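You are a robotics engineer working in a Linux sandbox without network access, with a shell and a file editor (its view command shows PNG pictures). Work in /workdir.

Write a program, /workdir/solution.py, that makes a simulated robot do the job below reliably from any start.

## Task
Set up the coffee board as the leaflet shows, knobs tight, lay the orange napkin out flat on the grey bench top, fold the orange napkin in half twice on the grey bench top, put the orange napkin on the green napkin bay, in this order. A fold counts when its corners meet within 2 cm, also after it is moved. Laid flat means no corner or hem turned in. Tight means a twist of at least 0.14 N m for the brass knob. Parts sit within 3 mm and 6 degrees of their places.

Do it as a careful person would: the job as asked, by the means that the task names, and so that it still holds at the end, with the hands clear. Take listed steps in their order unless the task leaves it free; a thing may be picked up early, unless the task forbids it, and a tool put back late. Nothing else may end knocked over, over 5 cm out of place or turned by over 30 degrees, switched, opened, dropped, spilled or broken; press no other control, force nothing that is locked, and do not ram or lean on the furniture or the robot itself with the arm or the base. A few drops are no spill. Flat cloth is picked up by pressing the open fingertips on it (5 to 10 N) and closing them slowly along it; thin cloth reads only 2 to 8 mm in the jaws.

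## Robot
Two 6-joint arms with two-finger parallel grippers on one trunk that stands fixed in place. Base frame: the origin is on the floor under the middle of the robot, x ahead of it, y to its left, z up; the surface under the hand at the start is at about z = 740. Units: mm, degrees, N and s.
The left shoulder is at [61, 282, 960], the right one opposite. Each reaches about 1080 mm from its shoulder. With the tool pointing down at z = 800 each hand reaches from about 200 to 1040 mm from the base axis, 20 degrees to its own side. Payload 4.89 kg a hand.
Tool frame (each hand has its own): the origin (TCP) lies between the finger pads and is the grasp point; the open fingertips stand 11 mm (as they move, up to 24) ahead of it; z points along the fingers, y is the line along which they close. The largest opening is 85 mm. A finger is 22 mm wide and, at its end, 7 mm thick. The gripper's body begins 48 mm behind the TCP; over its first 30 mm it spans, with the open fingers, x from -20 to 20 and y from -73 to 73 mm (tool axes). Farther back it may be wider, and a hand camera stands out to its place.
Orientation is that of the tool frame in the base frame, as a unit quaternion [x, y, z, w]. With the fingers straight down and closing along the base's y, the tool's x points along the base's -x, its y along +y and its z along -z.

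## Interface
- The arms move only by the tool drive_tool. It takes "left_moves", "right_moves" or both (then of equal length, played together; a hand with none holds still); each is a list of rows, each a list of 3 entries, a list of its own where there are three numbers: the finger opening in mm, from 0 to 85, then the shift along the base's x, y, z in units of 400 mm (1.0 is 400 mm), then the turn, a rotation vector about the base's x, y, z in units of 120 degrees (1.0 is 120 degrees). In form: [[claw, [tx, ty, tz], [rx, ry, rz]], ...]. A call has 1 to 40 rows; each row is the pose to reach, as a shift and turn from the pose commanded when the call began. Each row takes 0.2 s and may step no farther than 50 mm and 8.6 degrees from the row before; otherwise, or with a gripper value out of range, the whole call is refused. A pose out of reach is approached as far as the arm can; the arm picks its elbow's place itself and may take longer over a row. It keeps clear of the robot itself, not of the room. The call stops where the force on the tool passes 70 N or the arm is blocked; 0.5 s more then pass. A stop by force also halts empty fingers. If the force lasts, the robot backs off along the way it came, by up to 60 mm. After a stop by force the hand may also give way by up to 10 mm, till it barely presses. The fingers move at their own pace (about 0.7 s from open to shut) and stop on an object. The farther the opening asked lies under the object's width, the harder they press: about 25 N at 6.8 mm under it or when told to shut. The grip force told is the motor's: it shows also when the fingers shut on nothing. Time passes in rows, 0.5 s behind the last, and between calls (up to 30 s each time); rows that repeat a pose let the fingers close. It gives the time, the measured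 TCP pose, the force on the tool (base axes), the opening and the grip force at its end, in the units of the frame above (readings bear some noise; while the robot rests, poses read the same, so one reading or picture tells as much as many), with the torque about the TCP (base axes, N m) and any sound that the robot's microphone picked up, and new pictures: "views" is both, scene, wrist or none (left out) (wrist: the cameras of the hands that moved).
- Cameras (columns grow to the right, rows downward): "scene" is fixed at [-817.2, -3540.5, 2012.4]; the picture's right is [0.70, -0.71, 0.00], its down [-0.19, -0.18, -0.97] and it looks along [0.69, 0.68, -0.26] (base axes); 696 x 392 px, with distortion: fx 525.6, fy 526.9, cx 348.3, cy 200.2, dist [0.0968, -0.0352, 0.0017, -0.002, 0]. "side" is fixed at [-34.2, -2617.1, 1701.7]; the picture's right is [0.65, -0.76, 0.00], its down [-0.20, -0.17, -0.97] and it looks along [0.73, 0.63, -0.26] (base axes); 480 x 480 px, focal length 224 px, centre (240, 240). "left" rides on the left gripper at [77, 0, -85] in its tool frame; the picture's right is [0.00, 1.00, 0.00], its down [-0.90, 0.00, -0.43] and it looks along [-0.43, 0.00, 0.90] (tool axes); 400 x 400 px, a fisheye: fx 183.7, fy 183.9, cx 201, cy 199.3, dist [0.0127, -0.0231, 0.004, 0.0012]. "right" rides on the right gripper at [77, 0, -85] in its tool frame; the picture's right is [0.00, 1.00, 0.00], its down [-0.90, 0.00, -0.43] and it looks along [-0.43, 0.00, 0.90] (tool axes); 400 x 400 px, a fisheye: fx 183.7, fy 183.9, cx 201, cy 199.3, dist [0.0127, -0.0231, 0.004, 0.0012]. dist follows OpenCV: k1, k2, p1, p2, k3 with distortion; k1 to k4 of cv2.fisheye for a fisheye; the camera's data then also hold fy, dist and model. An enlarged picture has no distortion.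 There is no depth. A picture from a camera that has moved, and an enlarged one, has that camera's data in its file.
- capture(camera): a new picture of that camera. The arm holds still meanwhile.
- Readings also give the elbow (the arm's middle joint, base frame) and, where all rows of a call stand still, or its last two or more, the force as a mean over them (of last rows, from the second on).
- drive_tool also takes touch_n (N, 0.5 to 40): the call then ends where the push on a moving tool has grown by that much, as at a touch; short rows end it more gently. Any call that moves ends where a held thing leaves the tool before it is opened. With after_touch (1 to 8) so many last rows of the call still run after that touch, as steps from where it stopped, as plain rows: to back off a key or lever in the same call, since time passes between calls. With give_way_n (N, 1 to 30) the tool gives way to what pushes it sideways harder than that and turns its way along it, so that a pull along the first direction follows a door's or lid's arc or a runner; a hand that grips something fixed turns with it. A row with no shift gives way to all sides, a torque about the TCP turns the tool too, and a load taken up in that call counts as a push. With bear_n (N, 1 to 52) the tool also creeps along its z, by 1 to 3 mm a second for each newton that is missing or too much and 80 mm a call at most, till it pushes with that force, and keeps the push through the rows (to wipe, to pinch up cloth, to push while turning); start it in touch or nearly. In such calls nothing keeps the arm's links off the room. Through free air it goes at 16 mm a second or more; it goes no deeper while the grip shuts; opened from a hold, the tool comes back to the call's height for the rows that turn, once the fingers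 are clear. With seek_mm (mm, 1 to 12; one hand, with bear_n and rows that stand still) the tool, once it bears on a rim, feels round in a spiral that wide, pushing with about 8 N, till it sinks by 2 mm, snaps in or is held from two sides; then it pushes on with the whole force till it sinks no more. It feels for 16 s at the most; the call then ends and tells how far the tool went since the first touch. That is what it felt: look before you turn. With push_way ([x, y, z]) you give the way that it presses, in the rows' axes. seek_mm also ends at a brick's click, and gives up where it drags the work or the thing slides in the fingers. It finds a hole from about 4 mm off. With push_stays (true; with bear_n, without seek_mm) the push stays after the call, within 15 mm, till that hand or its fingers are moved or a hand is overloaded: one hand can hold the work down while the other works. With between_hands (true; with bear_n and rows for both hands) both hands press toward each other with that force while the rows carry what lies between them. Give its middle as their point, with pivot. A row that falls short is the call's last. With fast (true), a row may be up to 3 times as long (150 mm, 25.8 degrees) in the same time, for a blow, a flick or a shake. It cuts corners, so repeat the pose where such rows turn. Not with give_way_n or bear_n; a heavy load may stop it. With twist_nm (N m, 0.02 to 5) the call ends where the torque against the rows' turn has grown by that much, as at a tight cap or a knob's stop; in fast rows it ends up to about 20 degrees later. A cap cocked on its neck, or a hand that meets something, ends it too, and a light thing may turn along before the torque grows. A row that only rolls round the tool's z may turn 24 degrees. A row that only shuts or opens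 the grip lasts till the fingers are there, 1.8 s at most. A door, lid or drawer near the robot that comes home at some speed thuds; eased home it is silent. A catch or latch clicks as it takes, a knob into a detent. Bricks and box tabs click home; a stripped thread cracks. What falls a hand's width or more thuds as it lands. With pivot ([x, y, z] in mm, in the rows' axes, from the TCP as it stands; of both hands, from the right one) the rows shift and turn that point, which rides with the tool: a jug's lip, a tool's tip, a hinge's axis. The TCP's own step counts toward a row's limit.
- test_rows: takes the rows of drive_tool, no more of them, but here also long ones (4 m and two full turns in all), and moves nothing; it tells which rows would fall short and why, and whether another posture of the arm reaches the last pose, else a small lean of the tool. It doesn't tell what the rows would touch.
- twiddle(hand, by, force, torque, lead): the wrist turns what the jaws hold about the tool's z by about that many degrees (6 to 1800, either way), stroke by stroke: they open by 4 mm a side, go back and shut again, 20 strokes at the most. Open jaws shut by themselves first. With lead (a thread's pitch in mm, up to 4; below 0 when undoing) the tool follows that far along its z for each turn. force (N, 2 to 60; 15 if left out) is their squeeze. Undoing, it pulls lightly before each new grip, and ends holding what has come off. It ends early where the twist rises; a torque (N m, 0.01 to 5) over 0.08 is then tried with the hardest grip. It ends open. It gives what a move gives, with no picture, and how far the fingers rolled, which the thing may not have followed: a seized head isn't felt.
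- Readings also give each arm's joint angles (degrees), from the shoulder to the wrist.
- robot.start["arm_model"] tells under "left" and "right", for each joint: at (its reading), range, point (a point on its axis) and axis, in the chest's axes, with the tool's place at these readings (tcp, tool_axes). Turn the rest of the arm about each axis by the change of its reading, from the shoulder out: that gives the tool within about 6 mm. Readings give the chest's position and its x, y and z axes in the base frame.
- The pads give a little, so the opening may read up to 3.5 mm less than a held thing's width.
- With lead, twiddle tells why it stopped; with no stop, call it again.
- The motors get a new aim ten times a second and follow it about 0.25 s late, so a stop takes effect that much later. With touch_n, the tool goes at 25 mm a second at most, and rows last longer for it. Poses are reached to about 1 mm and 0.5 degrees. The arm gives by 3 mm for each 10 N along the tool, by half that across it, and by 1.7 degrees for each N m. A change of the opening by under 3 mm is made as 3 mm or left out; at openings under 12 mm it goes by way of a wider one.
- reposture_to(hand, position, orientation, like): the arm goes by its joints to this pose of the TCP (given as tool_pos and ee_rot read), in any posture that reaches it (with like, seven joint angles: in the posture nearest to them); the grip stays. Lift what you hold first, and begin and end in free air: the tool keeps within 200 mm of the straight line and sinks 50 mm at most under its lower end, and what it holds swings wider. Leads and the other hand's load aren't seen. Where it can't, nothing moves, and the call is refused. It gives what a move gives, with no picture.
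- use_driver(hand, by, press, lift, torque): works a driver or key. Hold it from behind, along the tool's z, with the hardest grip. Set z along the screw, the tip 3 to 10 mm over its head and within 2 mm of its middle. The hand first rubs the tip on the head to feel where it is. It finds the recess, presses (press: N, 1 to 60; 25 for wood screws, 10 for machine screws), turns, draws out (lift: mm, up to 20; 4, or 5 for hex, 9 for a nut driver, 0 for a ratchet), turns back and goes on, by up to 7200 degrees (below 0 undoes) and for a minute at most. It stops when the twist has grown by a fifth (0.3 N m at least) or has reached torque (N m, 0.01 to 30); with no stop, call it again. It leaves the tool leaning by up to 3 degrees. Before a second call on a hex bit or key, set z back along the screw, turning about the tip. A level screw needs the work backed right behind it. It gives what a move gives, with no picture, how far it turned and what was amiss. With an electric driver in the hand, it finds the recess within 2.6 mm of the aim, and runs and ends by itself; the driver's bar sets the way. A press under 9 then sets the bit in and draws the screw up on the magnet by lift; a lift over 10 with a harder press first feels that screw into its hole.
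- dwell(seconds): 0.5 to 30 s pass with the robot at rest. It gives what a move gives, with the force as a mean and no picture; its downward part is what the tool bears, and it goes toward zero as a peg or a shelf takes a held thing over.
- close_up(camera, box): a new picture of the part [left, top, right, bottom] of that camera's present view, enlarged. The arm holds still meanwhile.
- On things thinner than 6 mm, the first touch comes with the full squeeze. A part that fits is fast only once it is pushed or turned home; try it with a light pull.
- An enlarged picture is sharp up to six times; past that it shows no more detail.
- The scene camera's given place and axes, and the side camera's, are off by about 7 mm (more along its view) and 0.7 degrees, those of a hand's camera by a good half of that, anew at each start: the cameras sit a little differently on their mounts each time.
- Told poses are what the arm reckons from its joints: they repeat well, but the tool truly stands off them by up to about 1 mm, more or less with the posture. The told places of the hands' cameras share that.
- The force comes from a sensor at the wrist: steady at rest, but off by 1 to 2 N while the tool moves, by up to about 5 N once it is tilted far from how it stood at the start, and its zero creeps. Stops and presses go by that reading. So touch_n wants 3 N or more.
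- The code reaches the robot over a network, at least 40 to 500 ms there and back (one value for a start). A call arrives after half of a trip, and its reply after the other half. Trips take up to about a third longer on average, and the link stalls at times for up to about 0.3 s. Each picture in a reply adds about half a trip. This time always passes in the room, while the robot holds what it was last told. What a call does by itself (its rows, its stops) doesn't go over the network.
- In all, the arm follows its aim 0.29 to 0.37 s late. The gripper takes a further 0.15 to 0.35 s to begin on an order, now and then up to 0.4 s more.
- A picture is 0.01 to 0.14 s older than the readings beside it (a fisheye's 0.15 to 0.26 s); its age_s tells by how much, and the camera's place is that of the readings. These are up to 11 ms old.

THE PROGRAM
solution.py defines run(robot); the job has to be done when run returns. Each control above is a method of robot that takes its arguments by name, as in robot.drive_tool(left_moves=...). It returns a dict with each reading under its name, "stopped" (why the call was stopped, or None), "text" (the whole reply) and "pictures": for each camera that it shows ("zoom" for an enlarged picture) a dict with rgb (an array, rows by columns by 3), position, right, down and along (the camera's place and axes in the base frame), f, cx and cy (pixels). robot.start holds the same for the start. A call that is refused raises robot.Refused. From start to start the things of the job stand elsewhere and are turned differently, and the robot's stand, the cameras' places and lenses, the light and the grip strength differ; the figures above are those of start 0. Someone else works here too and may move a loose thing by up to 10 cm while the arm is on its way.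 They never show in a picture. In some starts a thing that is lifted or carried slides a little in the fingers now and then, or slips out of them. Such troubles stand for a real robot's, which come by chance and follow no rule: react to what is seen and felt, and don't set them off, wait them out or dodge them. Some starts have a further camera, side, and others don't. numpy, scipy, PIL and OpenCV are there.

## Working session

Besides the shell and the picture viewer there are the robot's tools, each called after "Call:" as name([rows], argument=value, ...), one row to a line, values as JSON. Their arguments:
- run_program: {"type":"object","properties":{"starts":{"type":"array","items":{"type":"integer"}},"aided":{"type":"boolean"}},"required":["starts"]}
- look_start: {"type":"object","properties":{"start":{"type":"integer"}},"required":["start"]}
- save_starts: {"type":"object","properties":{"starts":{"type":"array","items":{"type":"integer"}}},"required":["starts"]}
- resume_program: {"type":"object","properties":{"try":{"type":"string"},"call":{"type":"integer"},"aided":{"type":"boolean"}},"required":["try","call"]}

Start 0 reads:
time: 0.0
left_tool_pos: [652.1, 288.1, 1054.4]
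left_ee_rot: [0.002, 1.0, 0.0, -0.001]
left_contact_force: [0.0, 0.0, 0.0]
left_ft_torque: [0.0, 0.0, 0.0]
left_gripper_width: 85.3
left_grasp_force: 0.2
left_joint angles: [-0.2, 14.6, 0.0, 86.3, 100.9, 90.0, -0.4]
left_elbow: [167.0, 413.1, 1370.8]
right_tool_pos: [643.4, -228.5, 992.1]
right_ee_rot: [0.0, 1.0, 0.0, -0.001]
right_contact_force: [0.0, 0.0, 0.0]
right_ft_torque: [0.0, 0.0, 0.0]
right_gripper_width: 85.3
right_grasp_force: 0.0
right_joint angles: [5.6, 17.8, 0.0, 91.6, 109.3, 90.0, 5.5]
right_elbow: [189.1, -400.3, 1365.0]
chest position: [-0.1, -0.1, 960.0]
chest axes: [[1.0, 0.0, 0.0], [0.0, 1.0, 0.0], [0.0, 0.0, 1.0]]
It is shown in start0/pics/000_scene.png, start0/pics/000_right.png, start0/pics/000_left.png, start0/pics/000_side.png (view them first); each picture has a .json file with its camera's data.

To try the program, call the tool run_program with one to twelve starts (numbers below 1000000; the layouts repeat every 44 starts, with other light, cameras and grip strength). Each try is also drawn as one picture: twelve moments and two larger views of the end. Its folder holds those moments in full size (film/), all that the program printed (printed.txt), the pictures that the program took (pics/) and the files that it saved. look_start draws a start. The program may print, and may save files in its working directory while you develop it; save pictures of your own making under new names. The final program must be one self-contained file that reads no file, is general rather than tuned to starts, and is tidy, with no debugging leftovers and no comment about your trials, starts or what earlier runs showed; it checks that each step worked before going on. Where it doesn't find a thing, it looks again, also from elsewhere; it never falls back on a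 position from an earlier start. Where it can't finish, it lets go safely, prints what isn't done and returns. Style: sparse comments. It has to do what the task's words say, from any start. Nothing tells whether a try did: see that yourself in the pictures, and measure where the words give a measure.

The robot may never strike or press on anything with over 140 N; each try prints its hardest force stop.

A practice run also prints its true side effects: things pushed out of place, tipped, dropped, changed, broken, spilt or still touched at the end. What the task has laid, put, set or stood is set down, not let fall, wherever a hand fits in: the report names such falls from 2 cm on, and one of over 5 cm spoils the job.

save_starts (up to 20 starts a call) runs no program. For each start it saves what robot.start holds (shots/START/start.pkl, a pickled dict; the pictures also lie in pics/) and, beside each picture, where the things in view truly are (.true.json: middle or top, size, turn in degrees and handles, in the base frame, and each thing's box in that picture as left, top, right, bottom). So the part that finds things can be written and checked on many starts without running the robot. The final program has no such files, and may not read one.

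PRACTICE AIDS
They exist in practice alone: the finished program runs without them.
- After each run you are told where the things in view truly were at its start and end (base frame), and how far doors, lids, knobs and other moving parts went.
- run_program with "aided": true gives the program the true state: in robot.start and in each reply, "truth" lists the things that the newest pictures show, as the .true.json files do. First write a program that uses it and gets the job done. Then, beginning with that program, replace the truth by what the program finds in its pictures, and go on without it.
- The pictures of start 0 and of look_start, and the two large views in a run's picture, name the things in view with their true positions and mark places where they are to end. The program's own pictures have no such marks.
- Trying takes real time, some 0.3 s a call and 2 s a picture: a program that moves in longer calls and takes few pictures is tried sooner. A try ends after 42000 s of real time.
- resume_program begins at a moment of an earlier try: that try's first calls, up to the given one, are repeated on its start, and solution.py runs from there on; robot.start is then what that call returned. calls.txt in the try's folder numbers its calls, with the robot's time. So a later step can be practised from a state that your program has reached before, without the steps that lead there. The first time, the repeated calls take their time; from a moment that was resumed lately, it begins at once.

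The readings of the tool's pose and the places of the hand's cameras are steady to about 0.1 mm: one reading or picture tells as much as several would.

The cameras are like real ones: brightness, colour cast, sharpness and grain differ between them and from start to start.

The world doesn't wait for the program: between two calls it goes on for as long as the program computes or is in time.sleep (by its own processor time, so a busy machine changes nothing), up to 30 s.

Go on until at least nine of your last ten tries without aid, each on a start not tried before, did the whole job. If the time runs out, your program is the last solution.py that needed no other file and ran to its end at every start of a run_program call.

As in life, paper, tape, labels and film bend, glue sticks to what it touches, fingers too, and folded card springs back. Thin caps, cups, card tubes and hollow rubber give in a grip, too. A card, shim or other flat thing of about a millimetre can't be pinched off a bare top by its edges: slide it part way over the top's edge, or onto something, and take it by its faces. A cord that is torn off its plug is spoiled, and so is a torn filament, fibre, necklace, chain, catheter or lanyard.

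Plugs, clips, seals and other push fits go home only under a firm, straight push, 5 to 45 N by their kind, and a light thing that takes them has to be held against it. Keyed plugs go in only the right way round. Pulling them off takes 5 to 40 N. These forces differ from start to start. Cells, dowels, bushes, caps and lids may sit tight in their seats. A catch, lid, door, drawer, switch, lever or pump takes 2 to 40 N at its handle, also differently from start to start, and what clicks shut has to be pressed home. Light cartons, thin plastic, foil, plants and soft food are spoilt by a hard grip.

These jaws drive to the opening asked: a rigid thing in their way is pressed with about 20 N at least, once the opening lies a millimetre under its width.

```bash
cd /workdir; ls -laR . | head -50; cat start0/pics/*.json; nproc; free -g; python3 -c "import cv2, numpy, scipy; print(cv2.__version__, numpy.__version__, scipy.__version__)"; python3 --version
```

```text
.:
total 16
drwxr-xr-x  4 agent agent 4096 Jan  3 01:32 .
drwxr-xr-x 22 root  root  4096 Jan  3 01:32 ..
drwxr-xr-x  2 agent agent 4096 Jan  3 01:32 pics
drwxr-xr-x  3 agent agent 4096 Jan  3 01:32 start0

./pics:
total 8
drwxr-xr-x 2 agent agent 4096 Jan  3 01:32 .
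drwxr-xr-x 4 agent agent 4096 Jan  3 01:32 ..

./start0:
total 12
drwxr-xr-x 3 agent agent 4096 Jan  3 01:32 .
drwxr-xr-x 4 agent agent 4096 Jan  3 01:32 ..
drwxr-xr-x 2 agent agent 4096 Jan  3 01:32 pics

./start0/pics:
total 1020
drwxr-xr-x 2 agent agent   4096 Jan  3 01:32 .
drwxr-xr-x 3 agent agent   4096 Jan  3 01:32 ..
-rw-r--r-- 1 agent agent    270 Jan  1  1970 000_left.json
-rw-r--r-- 1 agent agent 212921 Jan  1  1970 000_left.png
-rw-r--r-- 1 agent agent    270 Jan  1  1970 000_right.json
-rw-r--r-- 1 agent agent 231520 Jan  1  1970 000_right.png
-rw-r--r-- 1 agent agent    276 Jan  1  1970 000_scene.json
-rw-r--r-- 1 agent agent 298582 Jan  1  1970 000_scene.png
-rw-r--r-- 1 agent agent    198 Jan  1  1970 000_side.json
-rw-r--r-- 1 agent agent 274162 Jan  1  1970 000_side.png
{"position": [575.6, 288.1, 1138.9], "right": [0.0031, 1.0, -0.0006], "down": [0.9032, -0.0025, 0.4291], "along": [0.4291, -0.0019, -0.9032], "f": 183.7, "cx": 201.0, "cy": 199.3, "fy": 183.9, "dist": [0.0127, -0.0231, 0.004, 0.0012], "model": "fisheye", "age_s": 0.213}{"position": [565.5, -227.3, 1076.0], "right": [-0.0001, 1.0, -0.0006], "down": [0.9035, 0.0004, 0.4286], "along": [0.4286, -0.0004, -0.9035], "f": 183.7, "cx": 201.0, "cy": 199.3, "fy": 183.9, "dist": [0.0127, -0.0231, 0.004, 0.0012], "model": "fisheye", "age_s": 0.17}{"position": [-817.2, -3540.5, 2012.4], "right": [0.7022, -0.712, 0.0], "down": [-0.1859, -0.1833, -0.9653], "along": [0.6873, 0.6779, -0.2611], "f": 525.6, "cx": 348.3, "cy": 200.2, "fy": 526.9, "dist": [0.0968, -0.0352, 0.0017, -0.002, 0], "model": "radial", "age_s": 0.029}{"position": [-34.2, -2617.1, 1701.7], "right": [0.6501, -0.7599, 0.0], "down": [-0.1981, -0.1694, -0.9654], "along": [0.7336, 0.6276, -0.2607], "f": 224.4, "cx": 240.0, "cy": 240.0, "age_s":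 0.033}2
               total        used        free      shared  buff/cache   available
Mem:               3           0           3           0           0           3
Swap:              0           0           0
4.12.0 2.3.5 1.16.1
Python 3.13.15
```

View /workdir/start0/pics/000_scene.png

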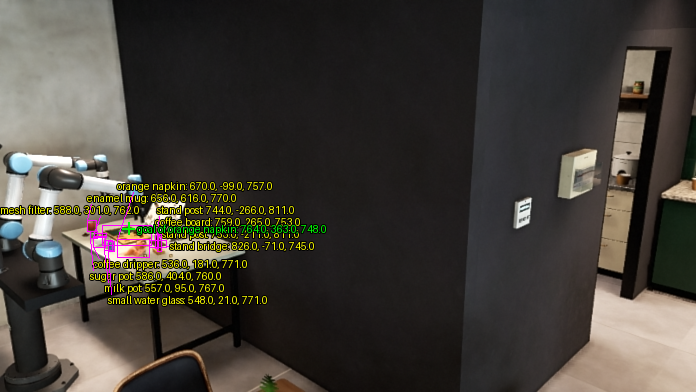

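View /workdir/start0/pics/000_right.png

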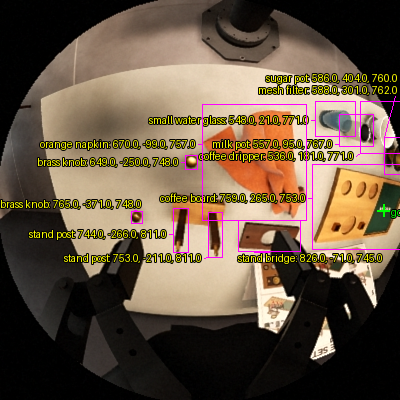

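View /workdir/start0/pics/000_left.png

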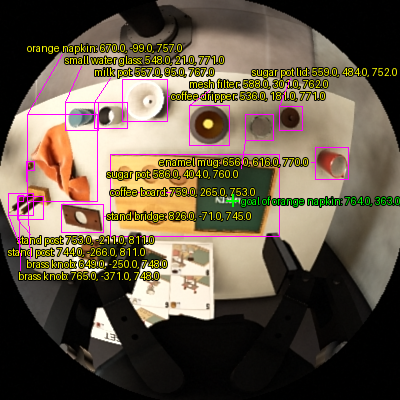

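View /workdir/start0/pics/000_side.png

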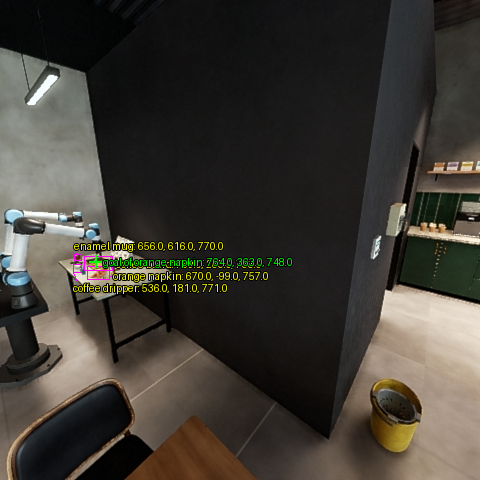

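Call:
save_starts(starts=[0,1,2,3,4,5,6,7,8,9,10,11,12,13,14,15,16,17,18,19])

```text
shots/0: start.pkl, pics/000_scene.true.json, pics/000_right.true.json, pics/000_left.true.json, pics/000_side.true.json
shots/1: start.pkl, pics/000_scene.true.json, pics/000_right.true.json, pics/000_left.true.json, pics/000_side.true.json
shots/2: start.pkl, pics/000_scene.true.json, pics/000_right.true.json, pics/000_left.true.json, pics/000_side.true.json
shots/3: start.pkl, pics/000_scene.true.json, pics/000_right.true.json, pics/000_left.true.json, pics/000_side.true.json
shots/4: start.pkl, pics/000_scene.true.json, pics/000_right.true.json, pics/000_left.true.json, pics/000_side.true.json
shots/5: start.pkl, pics/000_scene.true.json, pics/000_right.true.json, pics/000_left.true.json, pics/000_side.true.json
shots/6: start.pkl, pics/000_scene.true.json, pics/000_right.true.json, pics/000_left.true.json, pics/000_side.true.json
shots/7: start.pkl, pics/000_scene.true.json, pics/000_right.true.json, pics/000_left.true.json, pics/000_side.true.json
shots/8: start.pkl, pics/000_scene.true.json, pics/000_right.true.json, pics/000_left.true.json, pics/000_side.true.json
shots/9: start.pkl, pics/000_scene.true.json, pics/000_right.true.json, pics/000_left.true.json, pics/000_side.true.json
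shots/10: start.pkl, pics/000_scene.true.json, pics/000_right.true.json, pics/000_left.true.json, pics/000_side.true.json
shots/11: start.pkl, pics/000_scene.true.json, pics/000_right.true.json, pics/000_left.true.json, pics/000_side.true.json
shots/12: start.pkl, pics/000_scene.true.json, pics/000_right.true.json, pics/000_left.true.json, pics/000_side.true.json
shots/13: start.pkl, pics/000_scene.true.json, pics/000_right.true.json, pics/000_left.true.json, pics/000_side.true.json
shots/14: start.pkl, pics/000_scene.true.json, pics/000_right.true.json, pics/000_left.true.json, pics/000_side.true.json
shots/15: start.pkl, pics/000_scene.true.json, pics/000_right.true.json, pics/000_left.true.json, pics/000_side.true.json
shots/16: start.pkl, pics/000_scene.true.json, pics/000_right.true.json, pics/000_left.true.json, pics/000_side.true.json
shots/17: start.pkl, pics/000_scene.true.json, pics/000_right.true.json, pics/000_left.true.json, pics/000_side.true.json
shots/18: start.pkl, pics/000_scene.true.json, pics/000_right.true.json, pics/000_left.true.json, pics/000_side.true.json
shots/19: start.pkl, pics/000_scene.true.json, pics/000_right.true.json, pics/000_left.true.json, pics/000_side.true.json
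```

```bash
cd /workdir; ls shots/0/pics; cat shots/0/pics/000_left.true.json; echo; cat shots/0/pics/000_right.true.json; echo; python3 -c "
import pickle
s=pickle.load(open('shots/0/start.pkl','rb'))
for k,v in s.items():
    if k=='pictures':
        for c,p in v.items(): print(c,{a:(b if a!='rgb' else b.shape) for a,b in p.items()})
    else: print(k,v)
"
```

```text
000_left.json
000_left.png
000_left.true.json
000_right.json
000_right.png
000_right.true.json
000_scene.json
000_scene.png
000_scene.true.json
000_side.json
000_side.png
000_side.true.json
{"time_s": 0.0, "things": [{"name": "coffee board", "centre": [759.0, 265.0, 753.0], "size": [390.0, 200.0, 27.0], "yaw": -93.0, "tilt": 0, "foot_top_z": [740.0, 767.0], "box": [110, 154, 279, 236]}, {"name": "stand bridge", "centre": [826.0, -71.0, 745.0], "size": [140.0, 68.0, 10.0], "yaw": -98.0, "tilt": 0, "foot_top_z": [740.0, 750.0], "box": [61, 204, 103, 232]}, {"name": "coffee dripper", "centre": [536.0, 181.0, 771.0], "size": [73.0, 73.0, 62.0], "yaw": 98.0, "tilt": 0, "foot_top_z": [740.0, 802.0], "box": [122, 79, 167, 121]}, {"name": "stand post", "centre": [753.0, -211.0, 811.0], "size": [14.0, 14.0, 130.0], "yaw": -98.0, "tilt": 0, "foot_top_z": [746.0, 876.0], "box": [17, 196, 43, 219]}, {"name": "stand post", "centre": [744.0, -266.0, 811.0], "size": [14.0, 14.0, 130.0], "yaw": -98.0, "tilt": 0, "foot_top_z": [746.0, 876.0], "box": [8, 193, 33, 215]}, {"name": "mesh filter", "centre": [588.0, 301.0, 762.0], "size": [76.0, 76.0, 45.0], "yaw": -90.0, "tilt": 0, "foot_top_z": [740.0, 785.0], "box": [189, 105, 229, 145]}, {"name": "enamel mug", "centre": [656.0, 616.0, 770.0], "size": [58.0, 79.0, 60.0], "yaw": 142.0, "tilt": 0, "foot_top_z": [740.0, 800.0], "box": [315, 147, 348, 179]}, {"name": "sugar pot",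 "centre": [586.0, 404.0, 760.0], "size": [46.0, 46.0, 40.0], "yaw": -62.0, "tilt": 0, "foot_top_z": [740.0, 780.0], "box": [245, 114, 273, 140]}, {"name": "milk pot", "centre": [557.0, 95.0, 767.0], "size": [42.0, 42.0, 55.0], "yaw": 105.0, "tilt": 0, "foot_top_z": [740.0, 795.0], "box": [94, 102, 127, 128]}, {"name": "small water glass", "centre": [548.0, 21.0, 771.0], "size": [42.0, 42.0, 62.0], "yaw": 79.0, "tilt": 0, "foot_top_z": [740.0, 802.0], "box": [65, 102, 98, 130]}, {"name": "sugar pot lid", "centre": [559.0, 484.0, 752.0], "size": [48.0, 48.0, 24.0], "yaw": -28.0, "tilt": 0, "foot_top_z": [740.0, 764.0], "box": [279, 106, 302, 130]}, {"name": "brass knob", "centre": [649.0, -250.0, 748.0], "size": [22.0, 22.0, 17.0], "yaw": -103.0, "tilt": 0, "foot_top_z": [740.0, 757.0], "box": [26, 161, 34, 170]}, {"name": "brass knob", "centre": [765.0, -371.0, 748.0], "size": [22.0, 22.0, 17.0], "yaw": -37.0, "tilt": 0, "foot_top_z": [740.0, 757.0], "box": [18, 195, 23, 201]}, {"name": "orange napkin", "centre": [670.0, -99.0, 757.0], "corners": [[547.0, -65.0, 741.0], [615.0, -229.0, 751.0], [760.0, -74.0, 752.0], [773.0, -19.0, 746.0]], "top_z": 793.0, "own_corners": [[773.0, -19.0, 746.0], [762.0, -67.0, 742.0], [583.0, -179.0, 741.0], [547.0, -65.0, 741.0]], "lies_open": 0.35, "box": [27, 114, 97, 201]}, {"name": "grey bench top", "top": [830.0, 50.0, 740.0], "size": [1290.0, 710.0], "yaw": -90.0}, {"name": "green napkin bay", "top": [764.0, 363.0, 748.0], "size": [178.0, 180.0], "yaw": -93.0}]}
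{"time_s": 0.0, "things": [{"name": "coffee board", "centre": [759.0, 265.0, 753.0], "size": [390.0, 200.0, 27.0], "yaw": -93.0, "tilt": 0, "foot_top_z": [740.0, 767.0], "box": [312, 164, 406, 249]}, {"name": "stand bridge", "centre": [826.0, -71.0, 745.0], "size": [140.0, 68.0, 10.0], "yaw": -98.0, "tilt": 0, "foot_top_z": [740.0, 750.0], "box": [238, 220, 300, 251]}, {"name": "coffee dripper", "centre": [536.0, 181.0, 771.0], "size": [73.0, 73.0, 62.0], "yaw": 98.0, "tilt": 0, "foot_top_z": [740.0, 802.0], "box": [360, 101, 400, 153]}, {"name": "stand post", "centre": [753.0, -211.0, 811.0], "size": [14.0, 14.0, 130.0], "yaw": -98.0, "tilt": 0, "foot_top_z": [746.0, 876.0], "box": [208, 212, 222, 257]}, {"name": "stand post", "centre": [744.0, -266.0, 811.0], "size": [14.0, 14.0, 130.0], "yaw": -98.0, "tilt": 0, "foot_top_z": [746.0, 876.0], "box": [173, 208, 188, 252]}, {"name": "mesh filter", "centre": [588.0, 301.0, 762.0], "size": [76.0, 76.0, 45.0], "yaw": -90.0, "tilt": 0, "foot_top_z": [740.0, 785.0], "box": [384, 137, 406, 174]}, {"name": "enamel mug", "centre": [656.0, 616.0, 770.0], "size": [58.0, 79.0, 60.0], "yaw": 142.0, "tilt": 0, "foot_top_z": [740.0, 800.0]}, {"name": "sugar pot", "centre": [586.0, 404.0, 760.0], "size": [46.0, 46.0, 40.0], "yaw": -62.0, "tilt": 0, "foot_top_z": [740.0, 780.0], "box": [402, 159, 406, 167]}, {"name": "milk pot", "centre": [557.0, 95.0, 767.0], "size": [42.0, 42.0, 55.0], "yaw": 105.0, "tilt": 0, "foot_top_z": [740.0, 795.0], "box": [339, 114, 373, 146]}, {"name": "small water glass", "centre": [548.0, 21.0, 771.0], "size": [42.0, 42.0, 62.0], "yaw": 79.0, "tilt": 0, "foot_top_z": [740.0, 802.0], "box": [315, 101, 355, 136]}, {"name": "sugar pot lid", "centre": [559.0, 484.0, 752.0], "size": [48.0, 48.0, 24.0], "yaw": -28.0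, "tilt": 0, "foot_top_z": [740.0, 764.0]}, {"name": "brass knob", "centre": [649.0, -250.0, 748.0], "size": [22.0, 22.0, 17.0], "yaw": -103.0, "tilt": 0, "foot_top_z": [740.0, 757.0], "box": [185, 155, 197, 169]}, {"name": "brass knob", "centre": [765.0, -371.0, 748.0], "size": [22.0, 22.0, 17.0], "yaw": -37.0, "tilt": 0, "foot_top_z": [740.0, 757.0], "box": [131, 211, 142, 223]}, {"name": "orange napkin", "centre": [670.0, -99.0, 757.0], "corners": [[547.0, -65.0, 741.0], [615.0, -229.0, 751.0], [760.0, -74.0, 752.0], [773.0, -19.0, 746.0]], "top_z": 793.0, "own_corners": [[773.0, -19.0, 746.0], [762.0, -67.0, 742.0], [583.0, -179.0, 741.0], [547.0, -65.0, 741.0]], "lies_open": 0.35, "box": [202, 104, 306, 220]}, {"name": "grey bench top", "top": [830.0, 50.0, 740.0], "size": [1290.0, 710.0], "yaw": -90.0}, {"name": "green napkin bay", "top": [764.0, 363.0, 748.0], "size": [178.0, 180.0], "yaw": -93.0}]}
stopped None
text time: 0.0
left_tool_pos: [652.1, 288.1, 1054.4]
left_ee_rot: [0.002, 1.0, 0.0, -0.001]
left_contact_force: [0.0, 0.0, 0.0]
left_ft_torque: [0.0, 0.0, 0.0]
left_gripper_width: 85.3
left_grasp_force: 0.2
left_joint angles: [-0.2, 14.6, 0.0, 86.3, 100.9, 90.0, -0.4]
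left_elbow: [167.0, 413.1, 1370.8]
right_tool_pos: [643.4, -228.5, 992.1]
right_ee_rot: [0.0, 1.0, 0.0, -0.001]
right_contact_force: [0.0, 0.0, 0.0]
right_ft_torque: [0.0, 0.0, 0.0]
right_gripper_width: 85.3
right_grasp_force: 0.0
right_joint angles: [5.6, 17.8, 0.0, 91.6, 109.3, 90.0, 5.5]
right_elbow: [189.1, -400.3, 1365.0]
chest position: [-0.1, -0.1, 960.0]
chest axes: [[1.0, 0.0, 0.0], [0.0, 1.0, 0.0], [0.0, 0.0, 1.0]]
time 0.0
left_tool_pos [652.1, 288.1, 1054.4]
left_ee_rot [0.002, 1.0, 0.0, -0.001]
left_contact_force [0.0, 0.0, 0.0]
left_ft_torque [0.0, 0.0, 0.0]
left_gripper_width 85.3
left_grasp_force 0.2
left_joint angles [-0.2, 14.6, 0.0, 86.3, 100.9, 90.0, -0.4]
left_elbow [167.0, 413.1, 1370.8]
right_tool_pos [643.4, -228.5, 992.1]
right_ee_rot [0.0, 1.0, 0.0, -0.001]
right_contact_force [0.0, 0.0, 0.0]
right_ft_torque [0.0, 0.0, 0.0]
right_gripper_width 85.3
right_grasp_force 0.0
right_joint angles [5.6, 17.8, 0.0, 91.6, 109.3, 90.0, 5.5]
right_elbow [189.1, -400.3, 1365.0]
chest position [-0.1, -0.1, 960.0]
chest axes [[1.0, 0.0, 0.0], [0.0, 1.0, 0.0], [0.0, 0.0, 1.0]]
scene {'position': array([ -817.2, -3540.5,  2012.4]), 'right': array([ 0.7022, -0.712 ,  0.    ]), 'down': array([-0.1859, -0.1833, -0.9653]), 'along': array([ 0.6873,  0.6779, -0.2611]), 'f': 525.6, 'cx': 348.3, 'cy': 200.2, 'fy': 526.9, 'dist': array([ 0.0968, -0.0352,  0.0017, -0.002 ,  0.    ]), 'model': 'radial', 'age_s': 0.029, 'rgb': (392, 696, 3)}
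right {'position': array([ 565.5, -227.3, 1076. ]), 'right': array([-1.e-04,  1.e+00, -6.e-04]), 'down': array([9.035e-01, 4.000e-04, 4.286e-01]), 'along': array([ 4.286e-01, -4.000e-04, -9.035e-01]), 'f': 183.7, 'cx': 201.0, 'cy': 199.3, 'fy': 183.9, 'dist': array([ 0.0127, -0.0231,  0.004 ,  0.0012]), 'model': 'fisheye', 'age_s': 0.17, 'rgb': (400, 400, 3)}
left {'position': array([ 575.6,  288.1, 1138.9]), 'right': array([ 3.1e-03,  1.0e+00, -6.0e-04]), 'down': array([ 0.9032, -0.0025,  0.4291]), 'along': array([ 0.4291, -0.0019, -0.9032]), 'f': 183.7, 'cx': 201.0, 'cy': 199.3, 'fy': 183.9, 'dist': array([ 0.0127, -0.0231,  0.004 ,  0.0012]), 'model': 'fisheye', 'age_s': 0.213, 'rgb': (400, 400, 3)}
side {'position': array([  -34.2, -2617.1,  1701.7]), 'right': array([ 0.6501, -0.7599,  0.    ]), 'down': array([-0.1981, -0.1694, -0.9654]), 'along': array([ 0.7336,  0.6276, -0.2607]), 'f': 224.4, 'cx': 240.0, 'cy': 240.0, 'age_s': 0.033, 'rgb': (480, 480, 3)}
arm_model {'left': {'at': [-0.19, 14.62, 0.0, 86.34, 100.89, 90.01, -0.38], 'range': [[-170.0, 170.0], [-95.0, 112.0], [0.0, 0.0], [2.0, 164.0], [-66.0, 273.0], [-170.0, 170.0], [-175.0, 175.0]], 'point': [[60.0, 420.0, 0.0], [60.5, 282.0, 0.0], [60.5, 282.0, 0.0], [167.3, 413.4, 411.2], [552.1, 414.7, 336.7], [552.6, 287.7, 336.7], [652.4, 288.0, 236.6]], 'axis': [[0.0, 0.0, -1.0], [-0.0034, 1.0, 0.0], [0.0, 0.0, 0.0], [-0.0034, 1.0, 0.0], [0.0034, -1.0, 0.0], [1.0, 0.0034, -0.0012], [0.0012, -0.0002, 1.0]], 'slides': [False, False, False, False, False, False, False], 'tcp': [652.3, 288.1, 94.6], 'tool_axes': [[-1.0, 0.0032, 0.0012], [0.0032, 1.0, 0.0002], [-0.0012, 0.0002, -1.0]]}, 'right': {'at': [5.55, 17.78, 0.0, 91.65, 109.33, 89.97, 5.54], 'range': [[-170.0, 170.0], [-95.0, 112.0], [0.0, 0.0], [2.0, 164.0],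 [-66.0, 273.0], [-170.0, 170.0], [-175.0, 175.0]], 'point': [[60.0, -420.0, 0.0], [46.7, -282.6, 0.0], [46.7, -282.6, 0.0], [188.5, -400.5, 404.7], [556.5, -364.7, 274.3], [544.2, -238.3, 274.3], [643.5, -228.6, 174.1]], 'axis': [[0.0, 0.0, 1.0], [-0.0967, 0.9953, 0.0], [0.0, 0.0, 0.0], [-0.0967, 0.9953, 0.0], [0.0967, -0.9953, 0.0], [-0.9953, -0.0967, 0.0019], [-0.0019, 0.0003, -1.0]], 'slides': [False, False, False, False, False, False, False], 'tcp': [643.2, -228.6, 32.1], 'tool_axes': [[-1.0, -0.0001, 0.0019], [-0.0001, 1.0, 0.0003], [-0.0019, 0.0003, -1.0]]}}
```

Call:
save_starts(starts=[20,21,22,23,24,25,26,27,28,29,30,31,32,33,34,35,36,37,38,39])

```text
shots/20: start.pkl, pics/000_scene.true.json, pics/000_right.true.json, pics/000_left.true.json, pics/000_side.true.json
shots/21: start.pkl, pics/000_scene.true.json, pics/000_right.true.json, pics/000_left.true.json, pics/000_side.true.json
shots/22: start.pkl, pics/000_scene.true.json, pics/000_right.true.json, pics/000_left.true.json, pics/000_side.true.json
shots/23: start.pkl, pics/000_scene.true.json, pics/000_right.true.json, pics/000_left.true.json, pics/000_side.true.json
shots/24: start.pkl, pics/000_scene.true.json, pics/000_right.true.json, pics/000_left.true.json, pics/000_side.true.json
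shots/25: start.pkl, pics/000_scene.true.json, pics/000_right.true.json, pics/000_left.true.json, pics/000_side.true.json
shots/26: start.pkl, pics/000_scene.true.json, pics/000_right.true.json, pics/000_left.true.json, pics/000_side.true.json
shots/27: start.pkl, pics/000_scene.true.json, pics/000_right.true.json, pics/000_left.true.json, pics/000_side.true.json
shots/28: start.pkl, pics/000_scene.true.json, pics/000_right.true.json, pics/000_left.true.json, pics/000_side.true.json
shots/29: start.pkl, pics/000_scene.true.json, pics/000_right.true.json, pics/000_left.true.json, pics/000_side.true.json
shots/30: start.pkl, pics/000_scene.true.json, pics/000_right.true.json, pics/000_left.true.json, pics/000_side.true.json
shots/31: start.pkl, pics/000_scene.true.json, pics/000_right.true.json, pics/000_left.true.json, pics/000_side.true.json
shots/32: start.pkl, pics/000_scene.true.json, pics/000_right.true.json, pics/000_left.true.json, pics/000_side.true.json
shots/33: start.pkl, pics/000_scene.true.json, pics/000_right.true.json, pics/000_left.true.json, pics/000_side.true.json
shots/34: start.pkl, pics/000_scene.true.json, pics/000_right.true.json, pics/000_left.true.json, pics/000_side.true.json
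shots/35: start.pkl, pics/000_scene.true.json, pics/000_right.true.json, pics/000_left.true.json, pics/000_side.true.json
shots/36: start.pkl, pics/000_scene.true.json, pics/000_right.true.json, pics/000_left.true.json, pics/000_side.true.json
shots/37: start.pkl, pics/000_scene.true.json, pics/000_right.true.json, pics/000_left.true.json, pics/000_side.true.json
shots/38: start.pkl, pics/000_scene.true.json, pics/000_right.true.json, pics/000_left.true.json, pics/000_side.true.json
shots/39: start.pkl, pics/000_scene.true.json, pics/000_right.true.json, pics/000_left.true.json, pics/000_side.true.json
```

Call:
save_starts(starts=[40,41,42,43,44,45])

```text
shots/40: start.pkl, pics/000_scene.true.json, pics/000_right.true.json, pics/000_left.true.json, pics/000_side.true.json
shots/41: start.pkl, pics/000_scene.true.json, pics/000_right.true.json, pics/000_left.true.json, pics/000_side.true.json
shots/42: start.pkl, pics/000_scene.true.json, pics/000_right.true.json, pics/000_left.true.json, pics/000_side.true.json
shots/43: start.pkl, pics/000_scene.true.json, pics/000_right.true.json, pics/000_left.true.json, pics/000_side.true.json
shots/44: start.pkl, pics/000_scene.true.json, pics/000_right.true.json, pics/000_left.true.json, pics/000_side.true.json
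shots/45: start.pkl, pics/000_scene.true.json, pics/000_right.true.json, pics/000_left.true.json, pics/000_side.true.json
```

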